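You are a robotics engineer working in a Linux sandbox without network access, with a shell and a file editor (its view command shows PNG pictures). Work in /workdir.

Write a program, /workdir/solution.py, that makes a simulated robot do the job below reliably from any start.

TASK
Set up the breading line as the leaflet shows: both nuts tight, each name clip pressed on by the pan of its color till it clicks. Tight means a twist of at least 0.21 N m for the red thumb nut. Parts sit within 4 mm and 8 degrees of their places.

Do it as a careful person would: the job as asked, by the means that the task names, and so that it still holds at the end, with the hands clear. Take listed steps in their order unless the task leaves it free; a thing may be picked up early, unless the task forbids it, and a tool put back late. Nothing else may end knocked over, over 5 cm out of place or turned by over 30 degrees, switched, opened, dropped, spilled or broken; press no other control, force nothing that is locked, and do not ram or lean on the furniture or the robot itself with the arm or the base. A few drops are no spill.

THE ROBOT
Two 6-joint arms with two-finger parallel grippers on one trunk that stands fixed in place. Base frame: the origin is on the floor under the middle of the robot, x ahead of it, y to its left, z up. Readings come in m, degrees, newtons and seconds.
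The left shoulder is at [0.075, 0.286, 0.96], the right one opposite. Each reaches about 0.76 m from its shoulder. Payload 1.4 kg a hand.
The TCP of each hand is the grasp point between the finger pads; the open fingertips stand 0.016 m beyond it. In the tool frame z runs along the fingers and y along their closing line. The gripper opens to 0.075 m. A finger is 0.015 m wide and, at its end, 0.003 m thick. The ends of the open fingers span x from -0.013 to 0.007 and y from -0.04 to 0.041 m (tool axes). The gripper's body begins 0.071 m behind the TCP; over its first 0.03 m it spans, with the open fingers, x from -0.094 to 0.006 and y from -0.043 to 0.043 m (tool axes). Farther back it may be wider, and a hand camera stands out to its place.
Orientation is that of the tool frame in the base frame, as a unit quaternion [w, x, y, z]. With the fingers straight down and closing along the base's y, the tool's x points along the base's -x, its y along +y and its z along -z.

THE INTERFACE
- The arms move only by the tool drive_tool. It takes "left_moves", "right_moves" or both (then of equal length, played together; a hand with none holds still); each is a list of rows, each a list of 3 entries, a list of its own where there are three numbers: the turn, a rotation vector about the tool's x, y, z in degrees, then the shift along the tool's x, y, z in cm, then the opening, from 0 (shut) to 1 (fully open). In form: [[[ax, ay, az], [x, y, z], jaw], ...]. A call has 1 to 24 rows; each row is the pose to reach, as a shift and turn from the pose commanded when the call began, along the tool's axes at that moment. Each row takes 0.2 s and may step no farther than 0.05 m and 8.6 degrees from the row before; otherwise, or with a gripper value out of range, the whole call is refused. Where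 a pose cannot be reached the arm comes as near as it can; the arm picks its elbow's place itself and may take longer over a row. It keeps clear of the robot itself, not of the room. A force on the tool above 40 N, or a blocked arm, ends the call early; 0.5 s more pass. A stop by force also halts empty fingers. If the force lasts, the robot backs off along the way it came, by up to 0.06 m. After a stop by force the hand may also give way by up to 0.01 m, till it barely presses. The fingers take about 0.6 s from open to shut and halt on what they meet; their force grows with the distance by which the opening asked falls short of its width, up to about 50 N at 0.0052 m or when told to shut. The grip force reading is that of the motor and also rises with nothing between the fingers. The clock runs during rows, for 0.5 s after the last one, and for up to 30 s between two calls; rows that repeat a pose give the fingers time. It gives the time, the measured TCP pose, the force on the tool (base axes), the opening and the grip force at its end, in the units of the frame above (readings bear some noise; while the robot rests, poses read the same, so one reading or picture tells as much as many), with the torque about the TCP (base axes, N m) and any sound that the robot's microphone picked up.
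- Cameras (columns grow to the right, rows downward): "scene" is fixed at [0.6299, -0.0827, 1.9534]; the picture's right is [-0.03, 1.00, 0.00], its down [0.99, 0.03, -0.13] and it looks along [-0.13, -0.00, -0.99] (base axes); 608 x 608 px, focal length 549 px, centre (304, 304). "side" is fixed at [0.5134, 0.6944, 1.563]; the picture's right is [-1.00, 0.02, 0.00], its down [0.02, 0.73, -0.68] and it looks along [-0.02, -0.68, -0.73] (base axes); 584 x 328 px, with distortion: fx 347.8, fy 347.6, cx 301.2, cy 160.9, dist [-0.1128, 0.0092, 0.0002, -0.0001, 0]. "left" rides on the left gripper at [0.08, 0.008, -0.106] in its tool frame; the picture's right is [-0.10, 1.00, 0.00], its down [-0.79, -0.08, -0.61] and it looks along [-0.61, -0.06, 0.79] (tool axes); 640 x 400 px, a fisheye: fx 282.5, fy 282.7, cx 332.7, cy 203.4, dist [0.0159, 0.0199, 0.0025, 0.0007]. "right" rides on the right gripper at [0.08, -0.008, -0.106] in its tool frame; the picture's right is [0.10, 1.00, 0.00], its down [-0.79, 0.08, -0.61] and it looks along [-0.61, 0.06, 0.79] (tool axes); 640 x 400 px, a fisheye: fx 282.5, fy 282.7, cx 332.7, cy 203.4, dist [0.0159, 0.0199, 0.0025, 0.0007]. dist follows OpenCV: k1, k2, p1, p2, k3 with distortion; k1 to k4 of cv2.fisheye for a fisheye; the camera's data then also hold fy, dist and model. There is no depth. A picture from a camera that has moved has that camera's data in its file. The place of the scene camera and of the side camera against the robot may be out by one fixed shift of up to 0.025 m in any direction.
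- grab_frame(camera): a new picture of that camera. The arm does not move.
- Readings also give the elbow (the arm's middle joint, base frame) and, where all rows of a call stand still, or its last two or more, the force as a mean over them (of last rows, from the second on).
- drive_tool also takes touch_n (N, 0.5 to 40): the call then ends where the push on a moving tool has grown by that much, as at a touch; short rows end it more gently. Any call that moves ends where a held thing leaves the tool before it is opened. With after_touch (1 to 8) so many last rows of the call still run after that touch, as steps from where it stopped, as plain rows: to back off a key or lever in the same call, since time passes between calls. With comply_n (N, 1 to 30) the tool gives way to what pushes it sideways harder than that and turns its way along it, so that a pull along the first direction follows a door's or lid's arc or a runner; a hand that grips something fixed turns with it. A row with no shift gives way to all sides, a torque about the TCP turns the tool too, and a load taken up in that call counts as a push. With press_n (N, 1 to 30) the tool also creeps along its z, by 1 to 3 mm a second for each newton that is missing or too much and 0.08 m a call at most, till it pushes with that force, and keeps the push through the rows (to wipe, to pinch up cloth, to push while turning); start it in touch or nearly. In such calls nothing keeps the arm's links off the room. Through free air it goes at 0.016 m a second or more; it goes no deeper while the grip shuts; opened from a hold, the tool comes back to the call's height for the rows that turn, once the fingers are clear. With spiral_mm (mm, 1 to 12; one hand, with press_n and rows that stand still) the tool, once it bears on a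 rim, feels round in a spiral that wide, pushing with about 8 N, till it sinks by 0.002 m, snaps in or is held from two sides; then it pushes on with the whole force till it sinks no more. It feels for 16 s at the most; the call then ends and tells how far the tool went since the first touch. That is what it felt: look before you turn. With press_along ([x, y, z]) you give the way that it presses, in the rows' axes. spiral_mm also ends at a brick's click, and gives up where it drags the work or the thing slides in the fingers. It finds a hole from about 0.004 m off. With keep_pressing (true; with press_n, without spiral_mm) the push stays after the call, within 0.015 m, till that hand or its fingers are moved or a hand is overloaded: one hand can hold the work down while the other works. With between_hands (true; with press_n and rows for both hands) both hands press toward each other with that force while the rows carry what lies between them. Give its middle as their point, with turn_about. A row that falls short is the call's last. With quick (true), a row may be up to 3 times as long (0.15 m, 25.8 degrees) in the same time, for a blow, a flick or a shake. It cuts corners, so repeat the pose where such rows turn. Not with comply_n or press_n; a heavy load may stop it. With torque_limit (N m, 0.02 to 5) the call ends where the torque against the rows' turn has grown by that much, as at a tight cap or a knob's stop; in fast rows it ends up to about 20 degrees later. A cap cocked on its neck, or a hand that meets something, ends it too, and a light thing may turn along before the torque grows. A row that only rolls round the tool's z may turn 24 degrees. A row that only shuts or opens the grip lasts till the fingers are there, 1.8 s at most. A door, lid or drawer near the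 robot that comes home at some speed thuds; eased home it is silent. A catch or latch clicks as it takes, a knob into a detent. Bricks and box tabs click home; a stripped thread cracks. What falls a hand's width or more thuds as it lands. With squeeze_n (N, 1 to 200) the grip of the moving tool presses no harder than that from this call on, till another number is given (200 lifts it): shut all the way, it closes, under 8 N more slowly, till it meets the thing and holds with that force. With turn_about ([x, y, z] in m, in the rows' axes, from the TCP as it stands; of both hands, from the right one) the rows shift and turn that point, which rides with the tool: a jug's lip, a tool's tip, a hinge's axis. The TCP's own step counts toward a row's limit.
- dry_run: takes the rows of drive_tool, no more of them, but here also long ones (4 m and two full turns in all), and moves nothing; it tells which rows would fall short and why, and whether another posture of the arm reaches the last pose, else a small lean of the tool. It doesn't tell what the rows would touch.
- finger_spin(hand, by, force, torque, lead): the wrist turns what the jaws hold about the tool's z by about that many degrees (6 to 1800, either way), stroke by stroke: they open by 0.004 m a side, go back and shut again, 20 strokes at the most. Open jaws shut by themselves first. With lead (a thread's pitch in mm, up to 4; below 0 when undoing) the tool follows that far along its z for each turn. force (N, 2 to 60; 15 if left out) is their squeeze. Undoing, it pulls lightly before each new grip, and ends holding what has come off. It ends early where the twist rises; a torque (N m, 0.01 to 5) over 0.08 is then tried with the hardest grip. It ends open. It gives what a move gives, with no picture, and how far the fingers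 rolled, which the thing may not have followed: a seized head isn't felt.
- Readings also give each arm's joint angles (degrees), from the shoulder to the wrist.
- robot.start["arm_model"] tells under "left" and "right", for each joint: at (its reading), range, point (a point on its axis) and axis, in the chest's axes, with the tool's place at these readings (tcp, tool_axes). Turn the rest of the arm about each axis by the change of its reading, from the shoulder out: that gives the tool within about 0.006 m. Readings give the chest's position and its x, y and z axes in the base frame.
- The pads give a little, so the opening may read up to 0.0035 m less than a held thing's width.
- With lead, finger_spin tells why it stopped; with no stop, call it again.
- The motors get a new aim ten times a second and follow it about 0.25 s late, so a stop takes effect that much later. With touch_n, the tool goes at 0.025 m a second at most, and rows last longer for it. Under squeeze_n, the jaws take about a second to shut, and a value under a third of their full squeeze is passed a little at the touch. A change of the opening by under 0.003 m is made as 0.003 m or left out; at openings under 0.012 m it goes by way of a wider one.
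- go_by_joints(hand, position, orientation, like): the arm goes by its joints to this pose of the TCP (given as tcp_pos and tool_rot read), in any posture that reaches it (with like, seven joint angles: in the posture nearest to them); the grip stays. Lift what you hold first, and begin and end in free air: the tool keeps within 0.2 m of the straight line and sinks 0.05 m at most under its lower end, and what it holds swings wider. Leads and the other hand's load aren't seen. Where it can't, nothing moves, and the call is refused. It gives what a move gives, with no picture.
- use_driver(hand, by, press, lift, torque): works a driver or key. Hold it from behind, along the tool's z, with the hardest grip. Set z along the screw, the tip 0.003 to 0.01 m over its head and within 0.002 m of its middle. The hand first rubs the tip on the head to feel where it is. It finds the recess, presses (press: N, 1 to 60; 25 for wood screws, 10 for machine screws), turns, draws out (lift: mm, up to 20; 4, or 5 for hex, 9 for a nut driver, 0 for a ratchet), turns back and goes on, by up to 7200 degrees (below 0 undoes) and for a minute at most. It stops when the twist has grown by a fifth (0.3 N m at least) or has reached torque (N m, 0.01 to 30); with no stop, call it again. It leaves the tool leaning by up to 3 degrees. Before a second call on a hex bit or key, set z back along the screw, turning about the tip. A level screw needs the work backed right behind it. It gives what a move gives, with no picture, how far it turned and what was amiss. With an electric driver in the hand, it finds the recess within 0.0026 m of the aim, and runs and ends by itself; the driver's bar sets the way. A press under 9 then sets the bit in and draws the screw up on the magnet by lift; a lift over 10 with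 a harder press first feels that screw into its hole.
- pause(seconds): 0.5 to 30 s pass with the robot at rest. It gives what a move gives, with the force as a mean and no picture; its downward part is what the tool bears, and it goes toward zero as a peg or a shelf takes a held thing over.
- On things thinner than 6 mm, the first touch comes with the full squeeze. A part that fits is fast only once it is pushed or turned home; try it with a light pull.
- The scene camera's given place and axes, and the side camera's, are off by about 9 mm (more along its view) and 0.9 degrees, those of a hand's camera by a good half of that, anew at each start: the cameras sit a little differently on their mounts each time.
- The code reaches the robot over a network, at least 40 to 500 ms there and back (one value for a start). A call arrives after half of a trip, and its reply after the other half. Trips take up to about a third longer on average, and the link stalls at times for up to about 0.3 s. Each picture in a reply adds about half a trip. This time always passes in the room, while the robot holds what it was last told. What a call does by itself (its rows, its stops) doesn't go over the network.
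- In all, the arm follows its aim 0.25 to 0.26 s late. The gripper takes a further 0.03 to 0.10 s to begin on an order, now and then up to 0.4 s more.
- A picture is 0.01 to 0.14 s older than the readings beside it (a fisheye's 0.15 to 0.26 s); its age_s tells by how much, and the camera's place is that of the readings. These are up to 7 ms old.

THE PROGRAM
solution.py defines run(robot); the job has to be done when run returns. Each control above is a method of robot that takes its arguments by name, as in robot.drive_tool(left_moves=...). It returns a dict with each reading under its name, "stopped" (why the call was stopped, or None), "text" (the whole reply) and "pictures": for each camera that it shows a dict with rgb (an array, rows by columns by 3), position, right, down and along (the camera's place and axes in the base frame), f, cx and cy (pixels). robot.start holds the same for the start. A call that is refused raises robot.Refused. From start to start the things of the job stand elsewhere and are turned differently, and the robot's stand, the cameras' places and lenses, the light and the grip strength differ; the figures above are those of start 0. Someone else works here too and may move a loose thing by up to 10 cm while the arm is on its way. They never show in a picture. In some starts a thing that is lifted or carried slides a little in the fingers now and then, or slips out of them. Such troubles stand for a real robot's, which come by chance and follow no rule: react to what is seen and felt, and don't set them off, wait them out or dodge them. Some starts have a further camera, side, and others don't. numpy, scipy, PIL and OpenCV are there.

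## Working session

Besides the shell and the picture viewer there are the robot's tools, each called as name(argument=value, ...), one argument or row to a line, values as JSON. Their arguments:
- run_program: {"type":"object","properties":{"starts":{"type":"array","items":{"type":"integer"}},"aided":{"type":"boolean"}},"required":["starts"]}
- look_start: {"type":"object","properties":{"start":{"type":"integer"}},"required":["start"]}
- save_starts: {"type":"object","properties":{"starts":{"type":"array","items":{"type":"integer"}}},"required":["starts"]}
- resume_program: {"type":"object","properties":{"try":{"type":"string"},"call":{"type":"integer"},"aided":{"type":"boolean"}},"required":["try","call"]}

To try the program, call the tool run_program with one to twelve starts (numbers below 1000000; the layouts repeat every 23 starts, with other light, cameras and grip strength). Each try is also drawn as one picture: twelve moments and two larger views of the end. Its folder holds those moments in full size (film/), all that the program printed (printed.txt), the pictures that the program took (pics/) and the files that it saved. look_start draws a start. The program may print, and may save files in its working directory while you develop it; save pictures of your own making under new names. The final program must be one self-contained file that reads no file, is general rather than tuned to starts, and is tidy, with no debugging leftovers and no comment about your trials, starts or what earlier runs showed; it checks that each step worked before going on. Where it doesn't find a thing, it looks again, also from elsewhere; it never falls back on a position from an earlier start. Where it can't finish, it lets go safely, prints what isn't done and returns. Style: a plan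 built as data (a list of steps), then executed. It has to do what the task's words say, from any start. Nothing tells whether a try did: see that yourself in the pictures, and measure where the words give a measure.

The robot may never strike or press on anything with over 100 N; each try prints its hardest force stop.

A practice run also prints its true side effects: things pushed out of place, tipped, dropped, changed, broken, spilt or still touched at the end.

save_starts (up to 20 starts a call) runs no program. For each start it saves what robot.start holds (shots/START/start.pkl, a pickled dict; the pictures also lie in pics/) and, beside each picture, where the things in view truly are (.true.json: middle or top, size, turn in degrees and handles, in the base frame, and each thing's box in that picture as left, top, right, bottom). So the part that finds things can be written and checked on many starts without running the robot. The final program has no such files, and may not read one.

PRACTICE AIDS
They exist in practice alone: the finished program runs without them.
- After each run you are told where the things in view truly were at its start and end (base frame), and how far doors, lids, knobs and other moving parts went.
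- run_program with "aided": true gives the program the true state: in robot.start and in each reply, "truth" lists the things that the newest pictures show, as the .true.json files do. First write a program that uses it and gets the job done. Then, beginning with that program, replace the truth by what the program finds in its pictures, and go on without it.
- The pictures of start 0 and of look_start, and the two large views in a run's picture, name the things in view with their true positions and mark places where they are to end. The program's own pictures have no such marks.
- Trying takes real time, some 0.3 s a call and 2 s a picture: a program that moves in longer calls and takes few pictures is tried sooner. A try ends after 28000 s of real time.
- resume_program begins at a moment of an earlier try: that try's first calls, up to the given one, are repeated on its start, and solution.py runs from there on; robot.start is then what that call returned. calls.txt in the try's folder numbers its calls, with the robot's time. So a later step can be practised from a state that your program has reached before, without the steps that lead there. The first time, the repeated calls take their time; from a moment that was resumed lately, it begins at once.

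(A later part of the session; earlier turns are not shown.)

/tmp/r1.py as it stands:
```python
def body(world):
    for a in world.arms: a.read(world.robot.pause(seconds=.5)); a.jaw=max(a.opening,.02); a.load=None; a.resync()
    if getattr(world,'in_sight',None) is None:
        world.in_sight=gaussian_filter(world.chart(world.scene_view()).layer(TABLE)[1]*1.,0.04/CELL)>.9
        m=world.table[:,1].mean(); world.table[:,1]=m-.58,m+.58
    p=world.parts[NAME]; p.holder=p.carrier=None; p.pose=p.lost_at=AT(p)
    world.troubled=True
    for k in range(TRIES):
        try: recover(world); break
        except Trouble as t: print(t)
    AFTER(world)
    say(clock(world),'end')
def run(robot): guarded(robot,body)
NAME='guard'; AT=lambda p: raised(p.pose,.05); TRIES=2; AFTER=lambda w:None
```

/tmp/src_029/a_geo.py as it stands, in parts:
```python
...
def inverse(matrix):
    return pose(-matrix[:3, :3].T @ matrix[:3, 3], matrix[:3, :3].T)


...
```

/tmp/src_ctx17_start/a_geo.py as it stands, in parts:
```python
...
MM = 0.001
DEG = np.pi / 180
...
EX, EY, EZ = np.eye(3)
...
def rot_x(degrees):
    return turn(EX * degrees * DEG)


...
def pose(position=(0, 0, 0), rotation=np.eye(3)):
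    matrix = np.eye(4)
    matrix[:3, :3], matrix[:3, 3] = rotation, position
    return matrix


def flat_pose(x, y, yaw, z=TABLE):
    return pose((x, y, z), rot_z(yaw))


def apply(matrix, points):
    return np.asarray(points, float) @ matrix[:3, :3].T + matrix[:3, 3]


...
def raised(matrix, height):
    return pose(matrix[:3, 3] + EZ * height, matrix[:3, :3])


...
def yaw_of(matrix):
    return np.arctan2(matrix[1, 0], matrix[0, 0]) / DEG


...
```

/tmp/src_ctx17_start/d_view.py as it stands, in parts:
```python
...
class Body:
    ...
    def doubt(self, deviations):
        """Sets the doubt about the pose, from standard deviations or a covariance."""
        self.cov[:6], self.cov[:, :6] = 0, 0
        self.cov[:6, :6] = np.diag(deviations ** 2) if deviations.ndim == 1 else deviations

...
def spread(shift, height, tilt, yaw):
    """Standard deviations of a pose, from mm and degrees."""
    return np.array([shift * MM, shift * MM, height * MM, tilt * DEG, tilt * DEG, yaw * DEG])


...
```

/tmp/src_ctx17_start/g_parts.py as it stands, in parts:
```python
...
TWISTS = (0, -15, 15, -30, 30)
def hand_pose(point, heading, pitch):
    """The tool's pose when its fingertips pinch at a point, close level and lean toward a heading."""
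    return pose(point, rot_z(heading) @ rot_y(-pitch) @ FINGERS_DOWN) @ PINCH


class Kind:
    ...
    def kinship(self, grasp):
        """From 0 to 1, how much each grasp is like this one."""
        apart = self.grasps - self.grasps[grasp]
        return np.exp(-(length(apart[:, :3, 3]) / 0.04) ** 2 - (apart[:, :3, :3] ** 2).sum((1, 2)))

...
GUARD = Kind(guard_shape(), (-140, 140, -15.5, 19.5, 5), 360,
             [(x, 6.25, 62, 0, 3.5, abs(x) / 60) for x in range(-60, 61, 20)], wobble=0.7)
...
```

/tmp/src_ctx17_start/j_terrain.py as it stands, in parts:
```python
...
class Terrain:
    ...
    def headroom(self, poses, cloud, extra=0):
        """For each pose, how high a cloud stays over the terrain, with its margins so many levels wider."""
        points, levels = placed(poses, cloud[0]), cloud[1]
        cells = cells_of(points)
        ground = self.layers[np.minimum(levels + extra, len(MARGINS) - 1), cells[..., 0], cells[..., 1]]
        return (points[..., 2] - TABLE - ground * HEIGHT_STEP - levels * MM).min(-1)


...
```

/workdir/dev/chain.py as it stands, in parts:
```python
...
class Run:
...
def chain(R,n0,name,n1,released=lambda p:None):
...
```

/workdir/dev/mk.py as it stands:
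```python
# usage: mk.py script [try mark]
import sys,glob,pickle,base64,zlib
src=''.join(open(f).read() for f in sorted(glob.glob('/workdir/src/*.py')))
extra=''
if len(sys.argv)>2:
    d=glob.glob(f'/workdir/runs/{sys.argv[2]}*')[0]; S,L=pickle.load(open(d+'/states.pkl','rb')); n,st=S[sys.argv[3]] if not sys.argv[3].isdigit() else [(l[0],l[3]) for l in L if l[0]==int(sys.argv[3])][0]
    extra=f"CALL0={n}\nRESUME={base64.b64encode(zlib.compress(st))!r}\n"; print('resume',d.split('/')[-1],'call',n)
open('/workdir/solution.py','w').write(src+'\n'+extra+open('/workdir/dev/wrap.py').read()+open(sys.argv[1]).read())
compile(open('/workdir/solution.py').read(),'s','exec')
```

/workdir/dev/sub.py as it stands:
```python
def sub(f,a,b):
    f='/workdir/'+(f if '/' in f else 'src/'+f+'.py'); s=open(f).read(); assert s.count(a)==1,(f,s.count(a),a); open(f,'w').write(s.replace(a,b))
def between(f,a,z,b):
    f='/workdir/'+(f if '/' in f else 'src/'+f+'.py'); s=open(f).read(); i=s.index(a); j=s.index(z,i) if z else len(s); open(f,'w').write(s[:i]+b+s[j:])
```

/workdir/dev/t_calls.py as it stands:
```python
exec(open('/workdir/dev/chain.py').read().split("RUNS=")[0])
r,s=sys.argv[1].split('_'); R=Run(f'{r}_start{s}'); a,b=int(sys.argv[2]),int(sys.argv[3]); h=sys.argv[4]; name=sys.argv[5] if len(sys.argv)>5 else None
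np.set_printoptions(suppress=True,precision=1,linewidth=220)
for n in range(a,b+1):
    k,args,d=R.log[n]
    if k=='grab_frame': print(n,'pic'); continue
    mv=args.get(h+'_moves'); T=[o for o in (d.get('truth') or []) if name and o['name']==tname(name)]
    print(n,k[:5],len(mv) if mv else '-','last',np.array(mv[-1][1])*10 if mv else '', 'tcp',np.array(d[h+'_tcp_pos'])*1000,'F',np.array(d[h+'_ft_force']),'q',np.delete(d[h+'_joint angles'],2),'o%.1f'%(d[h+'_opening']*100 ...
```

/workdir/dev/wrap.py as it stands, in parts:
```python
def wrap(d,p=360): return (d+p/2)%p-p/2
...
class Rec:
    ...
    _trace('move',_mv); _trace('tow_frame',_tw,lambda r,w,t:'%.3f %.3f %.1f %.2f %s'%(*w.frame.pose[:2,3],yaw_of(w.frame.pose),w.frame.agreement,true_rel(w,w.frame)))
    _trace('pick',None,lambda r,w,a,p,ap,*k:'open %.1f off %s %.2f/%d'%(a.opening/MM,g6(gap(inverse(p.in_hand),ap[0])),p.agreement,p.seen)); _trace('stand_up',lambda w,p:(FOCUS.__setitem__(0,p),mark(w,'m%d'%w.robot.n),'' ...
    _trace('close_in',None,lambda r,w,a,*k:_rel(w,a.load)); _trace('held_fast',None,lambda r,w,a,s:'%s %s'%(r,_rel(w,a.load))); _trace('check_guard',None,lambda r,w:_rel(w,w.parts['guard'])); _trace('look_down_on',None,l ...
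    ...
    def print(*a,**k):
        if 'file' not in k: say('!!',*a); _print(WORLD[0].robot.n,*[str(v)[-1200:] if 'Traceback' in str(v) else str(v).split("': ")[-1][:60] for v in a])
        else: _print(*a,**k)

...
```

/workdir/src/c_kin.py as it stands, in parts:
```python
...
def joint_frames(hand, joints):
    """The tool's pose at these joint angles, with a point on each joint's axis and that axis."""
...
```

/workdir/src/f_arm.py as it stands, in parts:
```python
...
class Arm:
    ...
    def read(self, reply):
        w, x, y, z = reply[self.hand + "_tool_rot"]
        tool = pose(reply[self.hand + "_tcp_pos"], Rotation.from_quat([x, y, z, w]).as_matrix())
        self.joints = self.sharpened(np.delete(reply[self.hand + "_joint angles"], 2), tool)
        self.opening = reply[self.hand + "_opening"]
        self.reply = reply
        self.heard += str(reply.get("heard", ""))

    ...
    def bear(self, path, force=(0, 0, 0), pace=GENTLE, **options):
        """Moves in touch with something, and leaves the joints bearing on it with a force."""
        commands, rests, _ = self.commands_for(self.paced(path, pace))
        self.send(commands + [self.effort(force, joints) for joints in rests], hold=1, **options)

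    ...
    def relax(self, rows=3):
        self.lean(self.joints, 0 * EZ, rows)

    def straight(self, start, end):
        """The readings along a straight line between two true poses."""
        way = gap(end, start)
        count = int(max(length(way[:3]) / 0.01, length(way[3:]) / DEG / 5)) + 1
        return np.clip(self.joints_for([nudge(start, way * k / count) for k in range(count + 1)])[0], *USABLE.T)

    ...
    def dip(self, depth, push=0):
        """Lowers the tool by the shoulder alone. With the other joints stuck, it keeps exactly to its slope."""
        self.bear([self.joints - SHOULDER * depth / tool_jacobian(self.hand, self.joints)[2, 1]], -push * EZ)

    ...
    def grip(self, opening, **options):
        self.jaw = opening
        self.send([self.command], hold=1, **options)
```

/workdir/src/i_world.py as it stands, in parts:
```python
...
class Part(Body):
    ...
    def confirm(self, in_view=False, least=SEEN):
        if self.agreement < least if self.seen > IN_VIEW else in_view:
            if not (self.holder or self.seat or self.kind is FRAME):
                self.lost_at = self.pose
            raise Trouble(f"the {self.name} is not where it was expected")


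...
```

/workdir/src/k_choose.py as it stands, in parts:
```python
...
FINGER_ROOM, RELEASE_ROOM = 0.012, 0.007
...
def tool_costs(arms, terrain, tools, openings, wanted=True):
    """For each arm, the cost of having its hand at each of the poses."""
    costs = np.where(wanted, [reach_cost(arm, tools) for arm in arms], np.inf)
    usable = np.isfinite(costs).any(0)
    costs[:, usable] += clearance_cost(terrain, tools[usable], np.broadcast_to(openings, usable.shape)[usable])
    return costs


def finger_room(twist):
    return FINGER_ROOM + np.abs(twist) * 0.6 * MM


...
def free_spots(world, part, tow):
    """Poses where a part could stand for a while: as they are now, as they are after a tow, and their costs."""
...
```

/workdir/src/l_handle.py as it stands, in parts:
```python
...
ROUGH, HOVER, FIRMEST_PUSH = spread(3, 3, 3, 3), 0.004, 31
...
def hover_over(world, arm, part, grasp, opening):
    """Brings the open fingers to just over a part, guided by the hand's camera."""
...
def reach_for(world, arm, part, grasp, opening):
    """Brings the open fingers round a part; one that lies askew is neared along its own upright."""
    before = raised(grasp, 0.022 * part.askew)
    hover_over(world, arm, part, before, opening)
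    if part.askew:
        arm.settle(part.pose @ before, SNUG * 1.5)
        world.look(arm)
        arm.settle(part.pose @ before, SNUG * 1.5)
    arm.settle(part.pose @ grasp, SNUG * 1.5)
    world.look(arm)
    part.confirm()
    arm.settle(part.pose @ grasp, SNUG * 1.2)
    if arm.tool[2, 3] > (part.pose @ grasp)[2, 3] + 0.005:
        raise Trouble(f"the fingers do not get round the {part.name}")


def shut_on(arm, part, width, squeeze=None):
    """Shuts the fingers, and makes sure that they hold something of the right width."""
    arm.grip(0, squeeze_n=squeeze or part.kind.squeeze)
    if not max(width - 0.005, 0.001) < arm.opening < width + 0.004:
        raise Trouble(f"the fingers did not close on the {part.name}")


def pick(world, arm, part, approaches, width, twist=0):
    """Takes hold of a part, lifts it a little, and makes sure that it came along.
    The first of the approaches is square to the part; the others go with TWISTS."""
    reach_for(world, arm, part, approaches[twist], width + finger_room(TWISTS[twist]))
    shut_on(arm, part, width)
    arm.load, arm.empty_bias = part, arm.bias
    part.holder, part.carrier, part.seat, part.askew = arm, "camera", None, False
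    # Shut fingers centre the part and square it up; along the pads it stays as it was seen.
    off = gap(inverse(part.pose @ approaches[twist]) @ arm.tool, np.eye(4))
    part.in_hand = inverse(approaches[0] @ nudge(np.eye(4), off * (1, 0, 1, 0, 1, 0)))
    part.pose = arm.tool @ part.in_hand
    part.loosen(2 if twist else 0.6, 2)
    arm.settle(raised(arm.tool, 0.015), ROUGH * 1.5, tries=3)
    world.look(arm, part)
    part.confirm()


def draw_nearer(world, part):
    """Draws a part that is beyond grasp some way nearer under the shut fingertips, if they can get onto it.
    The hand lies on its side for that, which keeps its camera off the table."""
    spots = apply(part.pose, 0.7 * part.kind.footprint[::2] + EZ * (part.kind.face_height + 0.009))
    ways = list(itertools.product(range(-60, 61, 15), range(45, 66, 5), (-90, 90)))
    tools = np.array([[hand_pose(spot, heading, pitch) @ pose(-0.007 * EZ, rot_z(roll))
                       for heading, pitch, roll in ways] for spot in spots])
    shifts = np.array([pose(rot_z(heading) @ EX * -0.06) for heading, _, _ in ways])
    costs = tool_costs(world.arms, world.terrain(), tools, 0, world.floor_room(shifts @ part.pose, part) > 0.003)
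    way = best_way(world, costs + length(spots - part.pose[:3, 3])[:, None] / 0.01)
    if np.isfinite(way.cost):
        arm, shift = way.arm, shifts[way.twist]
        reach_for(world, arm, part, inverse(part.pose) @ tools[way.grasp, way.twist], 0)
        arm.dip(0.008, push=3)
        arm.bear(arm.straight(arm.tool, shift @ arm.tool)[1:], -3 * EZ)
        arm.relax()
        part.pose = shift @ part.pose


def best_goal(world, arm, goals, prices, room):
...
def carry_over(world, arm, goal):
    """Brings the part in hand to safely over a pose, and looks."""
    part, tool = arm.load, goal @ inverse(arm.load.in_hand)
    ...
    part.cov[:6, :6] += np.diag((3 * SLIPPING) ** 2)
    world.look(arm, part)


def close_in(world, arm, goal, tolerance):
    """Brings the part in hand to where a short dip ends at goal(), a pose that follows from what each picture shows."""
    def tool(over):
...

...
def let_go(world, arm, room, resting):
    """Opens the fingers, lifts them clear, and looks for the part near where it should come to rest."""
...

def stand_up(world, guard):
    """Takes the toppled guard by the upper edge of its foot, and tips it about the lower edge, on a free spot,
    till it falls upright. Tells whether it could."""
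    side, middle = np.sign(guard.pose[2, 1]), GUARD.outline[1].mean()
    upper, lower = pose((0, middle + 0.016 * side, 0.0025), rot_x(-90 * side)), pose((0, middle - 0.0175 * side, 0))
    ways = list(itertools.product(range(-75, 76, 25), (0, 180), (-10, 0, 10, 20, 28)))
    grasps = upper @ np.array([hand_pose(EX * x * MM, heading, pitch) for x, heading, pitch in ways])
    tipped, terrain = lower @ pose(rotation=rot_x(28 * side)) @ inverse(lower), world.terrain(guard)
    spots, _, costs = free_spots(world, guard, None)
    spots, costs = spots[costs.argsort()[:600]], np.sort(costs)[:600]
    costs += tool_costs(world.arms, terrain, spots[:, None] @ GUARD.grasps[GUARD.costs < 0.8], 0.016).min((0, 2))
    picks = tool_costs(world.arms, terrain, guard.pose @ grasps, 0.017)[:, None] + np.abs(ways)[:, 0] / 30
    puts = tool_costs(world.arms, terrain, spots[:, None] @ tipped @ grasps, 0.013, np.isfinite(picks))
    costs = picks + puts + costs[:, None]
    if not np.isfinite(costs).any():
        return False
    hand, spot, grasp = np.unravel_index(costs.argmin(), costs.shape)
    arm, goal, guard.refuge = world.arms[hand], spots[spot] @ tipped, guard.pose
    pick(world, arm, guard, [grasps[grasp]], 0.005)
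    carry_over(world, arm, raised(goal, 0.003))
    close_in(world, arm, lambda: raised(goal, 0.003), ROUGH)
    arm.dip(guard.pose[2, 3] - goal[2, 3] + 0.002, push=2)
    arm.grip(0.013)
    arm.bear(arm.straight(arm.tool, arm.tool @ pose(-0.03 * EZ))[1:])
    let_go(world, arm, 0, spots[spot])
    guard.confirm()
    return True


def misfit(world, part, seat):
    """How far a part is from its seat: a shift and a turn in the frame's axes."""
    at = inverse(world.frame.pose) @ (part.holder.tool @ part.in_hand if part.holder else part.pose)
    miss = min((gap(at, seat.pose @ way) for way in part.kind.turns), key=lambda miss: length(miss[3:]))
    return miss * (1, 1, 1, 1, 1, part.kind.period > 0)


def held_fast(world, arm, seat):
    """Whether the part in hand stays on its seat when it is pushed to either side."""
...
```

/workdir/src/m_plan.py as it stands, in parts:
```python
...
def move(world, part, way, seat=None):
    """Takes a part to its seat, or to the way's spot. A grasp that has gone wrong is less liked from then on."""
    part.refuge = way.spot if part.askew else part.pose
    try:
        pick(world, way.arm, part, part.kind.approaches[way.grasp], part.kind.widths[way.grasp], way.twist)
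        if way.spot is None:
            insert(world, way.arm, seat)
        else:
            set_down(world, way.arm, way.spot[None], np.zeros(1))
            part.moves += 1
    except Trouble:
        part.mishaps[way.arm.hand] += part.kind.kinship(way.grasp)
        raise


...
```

View /workdir/v/a.png

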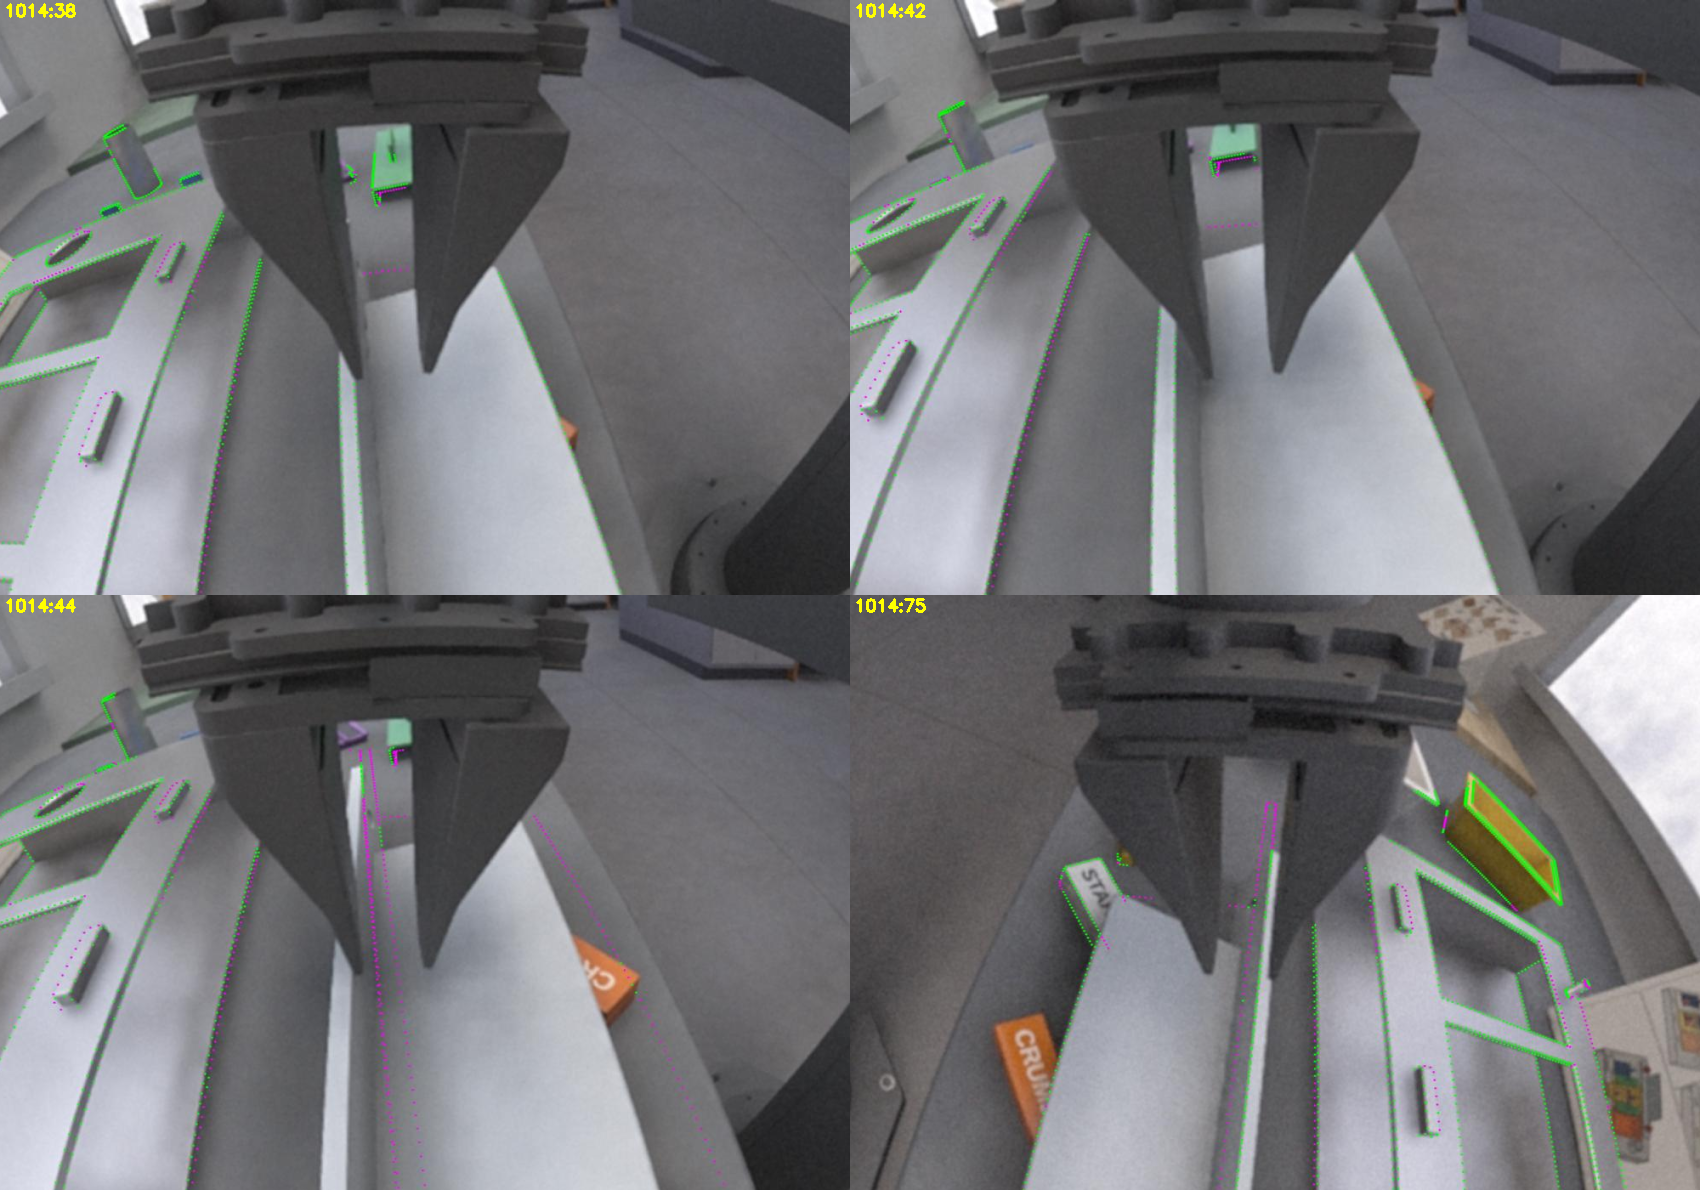

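```bash
cd /workdir && export OMP_NUM_THREADS=1 OPENBLAS_NUM_THREADS=1; python - <<'E'
exec(open('/workdir/dev/sub.py').read())
between('l_handle','def pick(world, arm','    shut_on(arm, part, width)\n    arm.load','''def pick(world, arm, part, approach, grasp, width, room):
    """Takes hold of a part, lifts it a little, and makes sure that it came along."""
    reach_for(world, arm, part, approach, width + room)
''')
sub('l_handle','''inverse(part.pose @ approaches[twist]) @ arm.tool''','''inverse(part.pose @ approach) @ arm.tool''')
sub('l_handle','''inverse(approaches[0] @ nudge''','''inverse(grasp @ nudge''')
sub('l_handle','''2 if twist else 0.6''','''2 if room > FINGER_ROOM else 0.6''')
sub('m_plan','''    part.refuge = way.spot if part.askew else part.pose
    try:
        pick(world, way.arm, part, part.kind.approaches[way.grasp], part.kind.widths[way.grasp], way.twist)
''','''    kind, part.refuge = part.kind, way.spot if part.askew else part.pose
    try:
        pick(world, way.arm, part, kind.approaches[way.grasp, way.twist], kind.grasps[way.grasp],
             kind.widths[way.grasp], finger_room(TWISTS[way.twist]))
''')
sub('m_plan','''        part.mishaps[way.arm.hand] += part.kind.kinship(way.grasp)
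        raise''','''        part.mishaps[way.arm.hand] += kind.kinship(way.grasp)
        raise''')
sub('l_handle','''    """Brings the open fingers round a part; one that lies askew is neared along its own upright."""
    before = raised(grasp, 0.022 * part.askew)
    hover_over(world, arm, part, before, opening)
    if part.askew:
''','''    """Brings the open fingers round a part; the sides of one that lies askew are neared along its own upright."""
    aslant = part.askew and abs(grasp[2, 1]) < 0.5
    before = raised(grasp, 0.022 * aslant)
    hover_over(world, arm, part, before, opening)
    if aslant:
''')
between('l_handle','def stand_up(world, guard):','def misfit(','''def stand_up(world, guard):
    """Takes the toppled guard by the upper edge of its foot, and tips it about the lower edge, on a free spot,
    till it falls upright. Tells whether it could."""
    side, middle, terrain = np.sign(guard.pose[2, 1]), GUARD.outline[1].mean(), world.terrain(guard)
    upper, lower = pose((0, middle + 0.016 * side, 0.0025), rot_x(-90 * side)), pose((0, middle - 0.0175 * side, 0))
    # Pictures tell little of the height and roll of a long edge, but the foot rests on what is under it.
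    lying = flat_pose(*(guard.pose @ upper)[:2, 3], yaw_of(guard.pose)) @ inverse(upper)
    guard.pose = guard.refuge = raised(lying, -terrain.headroom(lying, (GUARD.footprint, 0)))
    guard.doubt(spread(4, 0.7, 0.7, 3))
    guard.cov[3:6, 3:6] += np.outer(lying[:3, 0], lying[:3, 0]) * (6 * DEG) ** 2

    ways = list(itertools.product(range(-75, 76, 25), (0, 180), (-10, 0, 10, 20, 28)))
    grasps = upper @ np.array([hand_pose(EX * x * MM, heading, pitch) for x, heading, pitch in ways])
    tipped = lower @ pose(rotation=rot_x(28 * side)) @ inverse(lower)
    spots, _, costs = free_spots(world, guard, None)
    spots, costs = spots[costs.argsort()[:600]], np.sort(costs)[:600]
    costs += tool_costs(world.arms, terrain, spots[:, None] @ GUARD.grasps[GUARD.costs < 0.8], 0.016).min((0, 2))
    picks = tool_costs(world.arms, terrain, guard.pose @ grasps, 0.03)[:, None] + np.abs(ways)[:, 0] / 30
    puts = tool_costs(world.arms, terrain, spots[:, None] @ tipped @ grasps, 0.013, np.isfinite(picks))
    costs = picks + puts + costs[:, None]
    if not np.isfinite(costs).any():
        return False
    hand, spot, grasp = np.unravel_index(costs.argmin(), costs.shape)

    arm, goal = world.arms[hand], spots[spot] @ tipped
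    pick(world, arm, guard, grasps[grasp], grasps[grasp], 0.005, 0.025)
    carry_over(world, arm, raised(goal, 0.003))
    close_in(world, arm, lambda: raised(goal, 0.003), ROUGH)
    arm.dip(guard.pose[2, 3] - goal[2, 3] + 0.002, push=2)
    arm.grip(0.013)
    arm.bear(arm.straight(arm.tool, arm.tool @ pose(-0.03 * EZ))[1:])
    let_go(world, arm, 0, spots[spot])
    guard.confirm()
    return True


''')
s=open('dev/wrap.py').read().replace("lambda r,w,a,p,ap,*k:","lambda r,w,a,p,ap,g,*k:").replace("ap[0])","g)"); open('dev/wrap.py','w').write(s)
E
grep -n "def yaw_of" -A4 src/a_geo.py;  python dev/mk.py /tmp/r1.py 058_start1014 m24
```

```text
76:def yaw_of(matrix):
77-    return np.arctan2(matrix[1, 0], matrix[0, 0]) / DEG
78-
79-
80-def tilt_of(matrix):
resume 058_start1014 call 24
```

resume_program(
  try="057_start1014",
  call=67,
  aided=true,
)

```text
start 1014: the program ran to its end; ended at 584 s after 76 calls; force stops 0; side effects: bl guard is still touched; picture: runs/065_start1014/film.png
truly, at the start (base frame, m): breading frame middle [0.667, 0.012, 0.778], turned -87.0 degrees; white breading pan middle [0.594, 0.389, 0.765], turned 1.0 degrees; yellow breading pan middle [0.789, 0.372, 0.765], turned -112.0 degrees; orange breading pan middle [0.46, 0.376, 0.765], turned -177.0 degrees; sifting grid middle [0.689, -0.257, 0.761], turned 94.0 degrees; draining grid middle [0.546, -0.282, 0.761], turned 21.0 degrees; drip bridge middle [0.474, -0.441, 0.755], turned -163.0 degrees; drip bridge middle [0.46, -0.25, 0.755], turned -1.0 degrees; fork cup middle [0.77, -0.384, 0.782], turned -160.0 degrees; splash guard middle [0.494, 0.053, 0.777], turned 92.0 degrees; starch name clip middle [0.424, 0.104, 0.747], turned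 -44.0 degrees; egg name clip middle [0.423, 0.171, 0.747], turned -71.0 degrees; crumbs name clip middle [0.42, 0.017, 0.747], turned -54.0 degrees; red thumb nut middle [0.547, 0.254, 0.748], turned -79.0 degrees; red thumb nut middle [0.502, -0.154, 0.748], turned -153.0 degrees
truly, at the end (base frame, m): breading frame middle [0.667, 0.012, 0.778], turned -87.0 degrees; white breading pan middle [0.594, 0.389, 0.765], turned 1.0 degrees; yellow breading pan middle [0.789, 0.372, 0.765], turned -112.0 degrees; orange breading pan middle [0.46, 0.376, 0.765], turned -177.0 degrees; sifting grid middle [0.689, -0.257, 0.761], turned 94.0 degrees; draining grid middle [0.546, -0.282, 0.761], turned 21.0 degrees; drip bridge middle [0.474, -0.441, 0.755], turned -163.0 degrees; drip bridge middle [0.46, -0.25, 0.755], turned -1.0 degrees; fork cup middle [0.77, -0.384, 0.782], turned -160.0 degrees; splash guard middle [0.485, 0.055, 0.781], turned -89.0 degrees; starch name clip middle [0.423, 0.104, 0.747], turned -45.0 degrees; egg name clip middle [0.423, 0.171, 0.747], turned -71.0 degrees; crumbs name clip middle [0.42, 0.017, 0.747], turned -54.0 degrees; red thumb nut middle [0.547, 0.254, 0.748], turned -79.0 degrees; red thumb nut middle [0.415, -0.12, 0.748], turned -138.0 degrees
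63 the guard is not where it was expected
100 the left arm was stopped: out of reach
```

```bash
cd /workdir && cut -c1-200 runs/065_start1014/trace.txt; python dev/t_calls.py 065_1014 84 143 left guard | grep -v pic | cut -c1-200;
```

```text
  29  235s recover 
  30  235s hunt guard
  31  235s    lay guard (-50 -264 z36 yaw177 tilt0)
             look 34 [-0.4  0.4 -0.1  0.3  0.1 -0. ] frame 0.49/199 guard 0.74/146
  34  262s   look_down_on -> 
  34  262s    lay guard (6 -219 z16 yaw2 tilt98)
             look 36 [-0.9  0.6 -0.6  0.1  0.1 -0.2] frame 0.59/477 guard 0.74/146
  36  277s   look_down_on -> 
  36  277s    lay guard (7 -221 z16 yaw3 tilt93)
  36  277s    lay guard (6 -223 z18 yaw1 tilt101)
  36  277s   hunt -> guard (6 -223 z18 yaw1 tilt101) TRUE(6 -223 z21 yaw-179 tilt87)
  36  277s stand_up 
             look 38 [ 1.3  1.6 -0.1  0.3  0.2  0. ] frame 0.69/509 guard 0.70/254
             look 40 [ 0.5  1.8 -0.9  0.2  0.2  0.1] frame 0.67/461 guard 0.67/254
             look 42 [0.5 1.  0.1 0.2 0.  0.1] frame 0.67/454 guard 0.66/253
             look 47 [ 0.1  0.6 -0.1  0.2  0.1 -0. ] frame 0.69/533 guard 0.74/188
  47  328s   pick -> open 5.4 off [-1.   5.1 -1.6 -2.1 -0.   0.4] 0.74/188
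             look 51 [-5.2  0.3 -2.1  0.4  0.4 -0.2] frame 0.77/31 guard 0.59/190
             look 53 [-1.5 -1.7  0.9  0.1 -0.1 -0.3] frame 0.71/43 guard 0.59/195
             look 56 [-0.9 -1.   1.1 -0.4  0.1 -0.2] frame 0.76/37 guard 0.61/195
  56  352s   close_in -> guard (-101.4 -174.0 z11.7 yaw177.8 tilt28.2) 0.61/195 TRUE(-102 -168 z7 yaw-3 tilt30)
  59  361s let_go guard (-101.4 -174.0 z11.7 yaw177.8 tilt28.2) 0.61/195 TRUE(-106 -151 z-5 yaw0 tilt94)
             look 63 [-1.3  1.2  0.8 -0.3 -0.1 -0.2] frame 0.63/181 guard 0.26/212
  63  366s   let_go -> guard (-99.3 -173.8 z-1.5 yaw-178.0 tilt0.3) 0.26/212 TRUE(-106 -151 z-5 yaw0 tilt94)
!! the guard is not where it was expected
  63  366s recover 
  69  382s hunt guard
  70  382s    lay guard (-108 -166 z36 yaw-179 tilt0)
             look 73 [-0.2  0.3  0.6 -0.1 -0.1  0.2] frame 0.54/486 guard 0.26/212
  73  407s   look_down_on -> 
  73  407s    lay guard (-96 -153 z48 yaw1 tilt63)
             look 75 [ 0.4 -0.1  0.8 -0.2 -0.3  0. ] frame 0.53/310 guard 0.26/212
  75  426s   look_down_on -> 
  75  426s    lay guard (-97 -155 z45 yaw-176 tilt65)
             look 77 [-0.2 -0.  -0.4  0.2 -0.   0.2] frame 0.52/460 guard 0.26/212
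  77  448s   look_down_on -> 
  77  448s    lay guard (-97 -150 z42 yaw-177 tilt60)
             look 79 [ 0.7 -0.1  0.3 -0.  -0.2  0.1] frame 0.52/314 guard 0.26/212
  79  478s   look_down_on -> 
  79  478s    lay guard (-100 -152 z45 yaw0 tilt60)
             look 81 [-0.6  0.1 -0.3  0.1  0.1  0.1] frame 0.53/463 guard 0.26/212
  81  508s   look_down_on -> 
  81  508s    lay guard (-104 -151 z45 yaw1 tilt58)
  81  508s    lay guard (-106 -150 z43 yaw3 tilt57)
  81  508s   hunt -> guard (-106 -150 z43 yaw3 tilt57) TRUE(-106 -151 z15 yaw0 tilt94)
  81  508s stand_up 
             look 83 [ 1.5  1.2  0.6 -0.  -0.1 -0.3] frame 0.66/493 guard 0.66/212
             look 85 [ 1.5  1.2  0.6 -0.  -0.1 -0.2] frame 0.67/452 guard 0.60/168
             look 87 [ 1.2  1.1  0.5 -0.  -0.2 -0.2] frame 0.66/437 guard 0.60/185
             look 92 [ 1.1  1.1  0.2  0.  -0.2 -0.1] frame 0.63/491 guard 0.58/113
  92  562s   pick -> open 5.4 off [ 2.   0.2 -0.4 -0.  -0.5  0.4] 0.58/113
             look 95 [-1.3  1.3 -2.3 -0.1  0.2 -0.6] frame 0.55/11 guard 0.72/112
             look 97 [-0.6  0.3 -1.2  0.1  0.1 -0.5] frame 0.47/10 guard 0.78/112
  97  577s   close_in -> guard (-28.3 -195.9 z18.2 yaw-1.7 tilt29.2) 0.78/112 TRUE(-23 -172 z6 yaw-2 tilt27)
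!! the left arm was stopped: out of reach
 100  583s end
84 drive 8 last [-0.2  0.2  4.5] tcp [476.3  18.5 783.4] F [-3.4  1.9 -0.6] q [ 34.9  58.8  60.7  50.7  80.8 -50.7] o30.1  [442.  22. 761.] 94 87
86 drive 7 last [ 0.1 -0.7  0.6] tcp [476.2  18.1 783.4] F [-0.4 -0.3 -0.7] q [ 34.9  58.8  60.7  50.7  80.6 -50.7] o30.1  [442.  22. 761.] 94 87
87 drive 2 last [0. 0. 0.] tcp [475.6  17.8 785.2] F [0.  0.8 1.4] q [ 34.9  58.6  60.6  51.   80.5 -50.7] o5.4  [442.  22. 760.] 94 90
88 drive 10 last [ -4.3   0.6 -16.6] tcp [474.9  18.4 795. ] F [ 0.8 -0.6 -0.7] q [ 34.9  58.2  59.1  53.4  80.5 -50.7] o5.4  [442.  22. 770.] 94 90
89 drive 8 last [-0.9  0.6 -2. ] tcp [477.4  17.  800.4] F [ 1.9 -0.7 -1.1] q [ 34.8  58.2  58.   54.1  80.5 -50.7] o5.4  [444.  20. 775.] 94 91
91 drive 24 last [ -6.   29.3 -85.6] tcp [490.9  31.8 868.2] F [ 5.6 -5.8 -1.4] q [ 34.2  35.6  87.2  25.  103.8  26.8] o5.4  [497.   0. 843.] 177 89
92 drive 24 last [75.5 99.3 23. ] tcp [448.9 126.4 799.5] F [-3.8  0.3  1.4] q [ 33.8  38.8 146.8 -61.6 129.  108.9] o5.4  [486. 131. 814.] -90 27
93 drive 5 last [ 1.5 23.6  0.1] tcp [448.4 127.6 778.5] F [ 0.8 -0.2 -4.3] q [ 33.6  44.1 145.4 -64.7 128.9 108.9] o5.4  [486. 134. 793.] -90 28
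95 drive 10 last [ 4.3 -1.5  3.7] tcp [454.6 120.1 784.5] F [ 0.3 -0.4 -1.1] q [ 33.7  40.9 143.5 -57.3 127.6 111.2] o5.4  [493. 127. 798.] -90 30
97 drive 8 last [-2.5  4.6  2.5] tcp [450.  126.6 773.3] F [ 0.5  1.  -3.8] q [ 33.2  42.7 144.  -58.4 127.5 111.4] o5.4  [489. 135. 786.] -89 31
98 drive 8 last [ 0.5 -2.8  0.1] tcp [453.1 125.7 776.8] F [-0.1 -0.8 -2.9] q [ 32.8  42.7 144.  -59.8 126.6 110.9] o5.4  [491. 132. 789.] -90 30
100 drive 7 last [-10.6  35.    2.7] tcp [448.9 127.8 767.5] F [-1.6 -0.6  4.5] q [ 32.8  43.6 144.  -58.8 126.4 111.2] o5.4  [488. 135. 781.] -90 31
101 drive 2 last [ 0. -0.  0.] tcp [449.1 127.  768.6] F [ 0.7  0.1 -0.4] q [ 32.9  43.4 144.  -58.9 126.5 111.2] o13.4  [484. 135. 781.] -90 26
102 drive 13 last [  8.2 -25.5 -40.2] tcp [427.5 115.  794.3] F [ 1.6  0.8 -4.8] q [ 37.4  37.1 148.6 -57.4 129.8 115.1] o13.4  [508. 137. 755.] -87 94
103 drive 4 last [ 5.8 -8.9  2.6] tcp [427.8 115.3 794.6] F [-0.1  1.6 -2.8] q [ 37.3  37.1 148.6 -57.5 129.8 115. ] o13.4  [508. 137. 755.] -87 94
104 drive 2 last [0. 0. 0.] tcp [428.  115.3 794.7] F [ 0.4 -0.2 -1.3] q [ 37.3  37.1 148.6 -57.5 129.8 115. ] o16.3  [508. 137. 755.] -87 94
105 drive 7 last [-3.1  0.7 -3.4] tcp [428.7 114.3 807.1] F [0.  0.7 0.1] q [ 37.3  33.7 148.9 -54.6 129.8 115. ] o16.3  [508. 137. 755.] -87 94
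107 drive 4 last [-0.1 -3.1 -0.1] tcp [428.9 114.4 807.2] F [-0.4 -0.1  0.4] q [ 37.3  33.7 148.9 -54.6 129.8 115. ] o16.3  [508. 137. 755.] -87 94
108 drive 2 last [0. 0. 0.] tcp [428.9 114.3 807.2] F [ 0.1 -0.7 -0.7] q [ 37.3  33.7 148.9 -54.6 129.8 115. ] o24.3  [508. 137. 755.] -87 94
109 drive 8 last [ -0.8 -16.2 -10.5] tcp [429.5 113.7 830.9] F [ 0.1  0.8 -1.3] q [ 37.3  27.2 149.5 -49.6 129.7 115. ] o24.3  [508. 137. 755.] -87 94
110 drive 24 last [-477.   -95.3 -173. ] tcp [253.8 571.1 993. ] F [ 0.7 -0.6 -3.2] q [-53.5   3.6  97.9  58.3  97.1  20.4] o24.3  [508. 137. 755.] -87 94
111 drive 9 last [  7.6 114.6 -69.1] tcp [ 130.6  567.4 1060.6] F [-0.2 -0.3 -1.1] q [-75.2   0.   85.2  80.3  89.9  -0.3] o24.3  [508. 137. 755.] -87 94
114 drive 24 last [ 363.3 -392.1    4.5] tcp [412.9 133.1 969.2] F [-4.6  2.3 -1.2] q [23.8 24.3 76.5 67.5 92.7 24.2] o74.9  [508. 137. 755.] -87 94
115 drive 3 last [ 4.3  4.4 -6.2] tcp [413.  133.8 967.8] F [-1.   1.8 -1.5] q [23.7 24.6 76.5 67.5 92.6 24.2] o74.9  [508. 137. 755.] -87 94
117 drive 10 last [ 58.9  67.8 -12.3] tcp [352.9 199.7 965.1] F [-0.9  0.1 -1.7] q [15.8 15.4 90.2 72.2 88.4 16.1] o74.9  [508. 137. 755.] -87 94
119 drive 11 last [ -42.9 -130.7    5.1] tcp [397.4  70.  967.1] F [ 3.2 -2.7  2.5] q [33.2 29.6 69.2 69.6 90.8 13.7] o74.9  [508. 137. 755.] -87 94
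121 drive 10 last [ 65.3  75.1 -15.3] tcp [359.4 163.8 965.1] F [0.4 0.2 0.7] q [20.7 19.6 84.8 73.6 88.1 21.2] o74.9  [508. 137. 755.] -87 94
123 drive 9 last [-33.1 -77.8   3.1] tcp [392.   86.2 965.3] F [-1.   0.4 -1.3] q [31.  26.  75.  68.5 93.7 31.1] o74.9  [508. 137. 755.] -87 94
125 drive 23 last [-50.3  53.8 173.3] tcp [473.8 133.8 802.7] F [0.3 0.3 0.5] q [ 22.9  44.5  82.7  45.7  79.5 -62.3] o30.4  [508. 137. 755.] -87 94
127 drive 11 last [ 2.9  0.5 16.7] tcp [475.5 132.9 786.3] F [0.4 0.5 0.5] q [ 22.3  48.7  78.9  48.1  77.8 -64.1] o30.4  [508. 137. 755.] -87 94
129 drive 8 last [ 0.5 -0.1  6.2] tcp [475.2 132.4 780. ] F [-0.3  0.6  0. ] q [ 22.4  49.6  78.9  47.5  77.7 -64. ] o30.4  [508. 137. 755.] -87 94
131 drive 7 last [-0.6 -0.5  0.6] tcp [475.  131.9 780.2] F [-1.1  0.6 -0.4] q [ 22.3  49.5  78.9  47.5  77.4 -64.1] o30.4  [508. 137. 755.] -87 94
132 drive 2 last [-0.  0.  0.] tcp [475.  131.  780.3] F [ 1.9 -0.9  0.7] q [ 22.4  49.5  78.9  47.5  77.4 -64. ] o5.4  [508. 137. 756.] -87 93
133 drive 10 last [ -4.1  -0.4 -15.1] tcp [473.3 131.5 790.4] F [ 1.3 -0.2 -2.2] q [ 22.5  48.9  77.7  50.   77.4 -64.1] o5.4  [506. 137. 765.] -87 94
134 drive 8 last [-1.1  0.7 -1.9] tcp [475.1 131.1 794.9] F [-0.2  0.4 -2. ] q [ 22.5  48.2  77.7  50.1  77.4 -64.1] o5.4  [508. 136. 770.] -87 93
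136 drive 24 last [-90.  -36.9 -39.4] tcp [445.7  50.1 856.8] F [ 0.1 -1.   0.4] q [ 48.   29.9 131.6 -40.2 120.9 -64.2] o5.4  [484.  56. 870.] -89 29
137 drive 7 last [  9.1 -60.6  30. ] tcp [442.8  54.7 778.5] F [ 0.3  0.1 -2.1] q [ 48.   46.3 130.4 -53.6 121.3 -64.6] o5.4  [481.  60. 791.] -89 30
139 drive 10 last [-2.1 -0.1 12.9] tcp [453.5  48.7 774.9] F [-0.2 -0.7 -1.4] q [ 47.6  50.1 128.1 -58.4 121.4 -66.6] o5.4  [491.  53. 789.] -89 27
141 drive 9 last [ 15.3 -40.2   0.5] tcp [451.1  50.1 765.4] F [-2.5  1.3  5.7] q [ 47.6  51.5 128.  -59.2 121.2 -65.9] o5.4  [489.  55. 781.] -89 27
142 drive 2 last [0. 0. 0.] tcp [451.2  49.5 766.7] F [-0.4  0.8 -0.5] q [ 47.7  51.4 128.  -59.2 121.3 -66. ] o13.4  [485.  55. 781.] -89 21
143 go_by - last  tcp [451.2  49.6 766.7] F [-0.2 -0.6 -0.4] q [ 47.7  51.4 128.  -59.2 121.3 -66. ] o13.4  [485.  55. 781.] -89 21
```

```bash
cd /workdir && export OMP_NUM_THREADS=1 OPENBLAS_NUM_THREADS=1; python - <<'E'
exec(open('/workdir/dev/chain.py').read().split("RUNS=")[0])
R=Run('065_start1014')
for n in (141,142): print(R.log[n][2]['text'][:500],'\n')
q=np.delete(R.log[142][2]['left_joint angles'],2); T,P,A=joint_frames('left',q); print(P*1000, apply(T,(-.044,0,-.24))*1000)
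E
```

```text
Traceback (most recent call last):
  File "<stdin>", line 1, in <module>
  File "<string>", line 2, in <module>
ModuleNotFoundError: No module named 'ev'
```

```bash
cd /workdir && export OMP_NUM_THREADS=1 OPENBLAS_NUM_THREADS=1 PYTHONPATH=dev; python - <<'E'
exec(open('/workdir/dev/chain.py').read().split("RUNS=")[0])
R=Run('065_start1014')
for n in (142,): print(R.log[n][2]['text'][:400],'\n')
q=np.delete(R.log[142][2]['left_joint angles'],2); T,P,A=joint_frames('left',q); print(P*1000, apply(T,(-.044,0,-.24))*1000)
E
```

```text
Traceback (most recent call last):
  File "<stdin>", line 1, in <module>
  File "<string>", line 1, in <module>
  File "<string>", line 1, in <module>
  File "<string>", line 2, in <module>
  File "src/a_geo.py", line 7, in <module>
    import cv2
ModuleNotFoundError: No module named 'cv2'
```

```bash
cd /workdir && export OMP_NUM_THREADS=1 OPENBLAS_NUM_THREADS=1; cat > dev/_t.py <<'E'
exec(open('/workdir/dev/chain.py').read().split("RUNS=")[0])
R=Run('065_start1014')
for n in (142,): print(R.log[n][2]['text'][:400],'\n')
q=np.delete(R.log[142][2]['left_joint angles'],2); T,P,A=joint_frames('left',q); print(P*1000, apply(T,(-.044,0,-.24))*1000)
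E
python dev/_t.py
```

```text
time_s: 582.3
left_tcp_pos: [0.4512, 0.0495, 0.7667]
left_tool_rot: [0.437, 0.625, 0.569, 0.307]
left_ft_force: [-0.4, 0.8, -0.5]
left_mean force: [-0.22, 0.07, -0.09]
left_torque: [0.0, 0.0, 0.03]
left_opening: 0.0134
left_grasp_force: 0.8
left_joint angles: [47.7, 51.4, 0.0, 128.0, -59.2, 121.3, -66.0]
left_elbow: [0.212, 0.133, 1.1251]
left hand out of reach, approached as far as the arm can: r 

[[  60.    300.    960.  ]
 [  73.46  285.21  960.  ]
 [ 212.32  132.61 1124.7 ]
 [ 254.42   86.33  880.35]
 [ 297.47   39.03  843.12]
 [ 297.47   39.03  843.12]] [232.52  53.52 874.8 ]
```

```bash
cd /workdir && export OMP_NUM_THREADS=1 OPENBLAS_NUM_THREADS=1; sed -i "s/\[:400\]/[330:800]/" dev/_t.py; python dev/_t.py | head -4
```

```text
3, 1.1251]
left hand out of reach, approached as far as the arm can: row 1 (row 1: the arm can't take that pose from this posture; short by 0.0 m and 4.0 degrees)
right_tcp_pos: [0.1328, -0.5694, 1.0637]
right_tool_rot: [0.109, 0.6, 0.788, -0.085]
```

```bash
cd /workdir && export OMP_NUM_THREADS=1 OPENBLAS_NUM_THREADS=1; python - <<'E'
exec(open('/workdir/dev/sub.py').read())
sub('l_handle','''    arm.grip(0.013)
    arm.bear(arm.straight(arm.tool, arm.tool @ pose(-0.03 * EZ))[1:])
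''','''    arm.relax()
    arm.grip(0.024)
    arm.bear(arm.straight(arm.tool, pose(arm.tool[:3, 2] * (-0.03, -0.03, 0)) @ arm.tool)[1:])
''')
E
python dev/mk.py /tmp/r1.py 058_start1014 m24
```

```text
resume 058_start1014 call 24
```

resume_program(
  try="057_start1014",
  call=67,
  aided=true,
)

```text
start 1014: the program ran to its end; ended at 600 s after 84 calls; force stops 0; side effects: none; picture: runs/066_start1014/film.png
truly, at the start (base frame, m): breading frame middle [0.667, 0.012, 0.778], turned -87.0 degrees; white breading pan middle [0.594, 0.389, 0.765], turned 1.0 degrees; yellow breading pan middle [0.789, 0.372, 0.765], turned -112.0 degrees; orange breading pan middle [0.46, 0.376, 0.765], turned -177.0 degrees; sifting grid middle [0.689, -0.257, 0.761], turned 94.0 degrees; draining grid middle [0.546, -0.282, 0.761], turned 21.0 degrees; drip bridge middle [0.474, -0.441, 0.755], turned -163.0 degrees; drip bridge middle [0.46, -0.25, 0.755], turned -1.0 degrees; fork cup middle [0.77, -0.384, 0.782], turned -160.0 degrees; splash guard middle [0.494, 0.053, 0.777], turned 92.0 degrees; starch name clip middle [0.424, 0.104, 0.747], turned -44.0 degrees; egg name clip middle [0.423, 0.171, 0.747], turned -71.0 degrees; crumbs name clip middle [0.42, 0.017, 0.747], turned -54.0 degrees; red thumb nut middle [0.547, 0.254, 0.748], turned -79.0 degrees; red thumb nut middle [0.502, -0.154, 0.748], turned -153.0 degrees
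truly, at the end (base frame, m): breading frame middle [0.667, 0.012, 0.778], turned -87.0 degrees; white breading pan middle [0.594, 0.389, 0.765], turned 1.0 degrees; yellow breading pan middle [0.789, 0.372, 0.765], turned -112.0 degrees; orange breading pan middle [0.46, 0.376, 0.765], turned -177.0 degrees; sifting grid middle [0.689, -0.257, 0.761], turned 94.0 degrees; draining grid middle [0.546, -0.282, 0.761], turned 21.0 degrees; drip bridge middle [0.474, -0.441, 0.755], turned -163.0 degrees; drip bridge middle [0.46, -0.25, 0.755], turned -1.0 degrees; fork cup middle [0.77, -0.384, 0.782], turned -160.0 degrees; splash guard middle [0.466, 0.06, 0.777], turned -90.0 degrees; starch name clip middle [0.423, 0.104, 0.747], turned -45.0 degrees; egg name clip middle [0.424, 0.17, 0.747], turned -72.0 degrees; crumbs name clip middle [0.42, 0.016, 0.747], turned -54.0 degrees; red thumb nut middle [0.547, 0.254, 0.748], turned -79.0 degrees; red thumb nut middle [0.415, -0.12, 0.748], turned -138.0 degrees
63 the guard is not where it was expected
```

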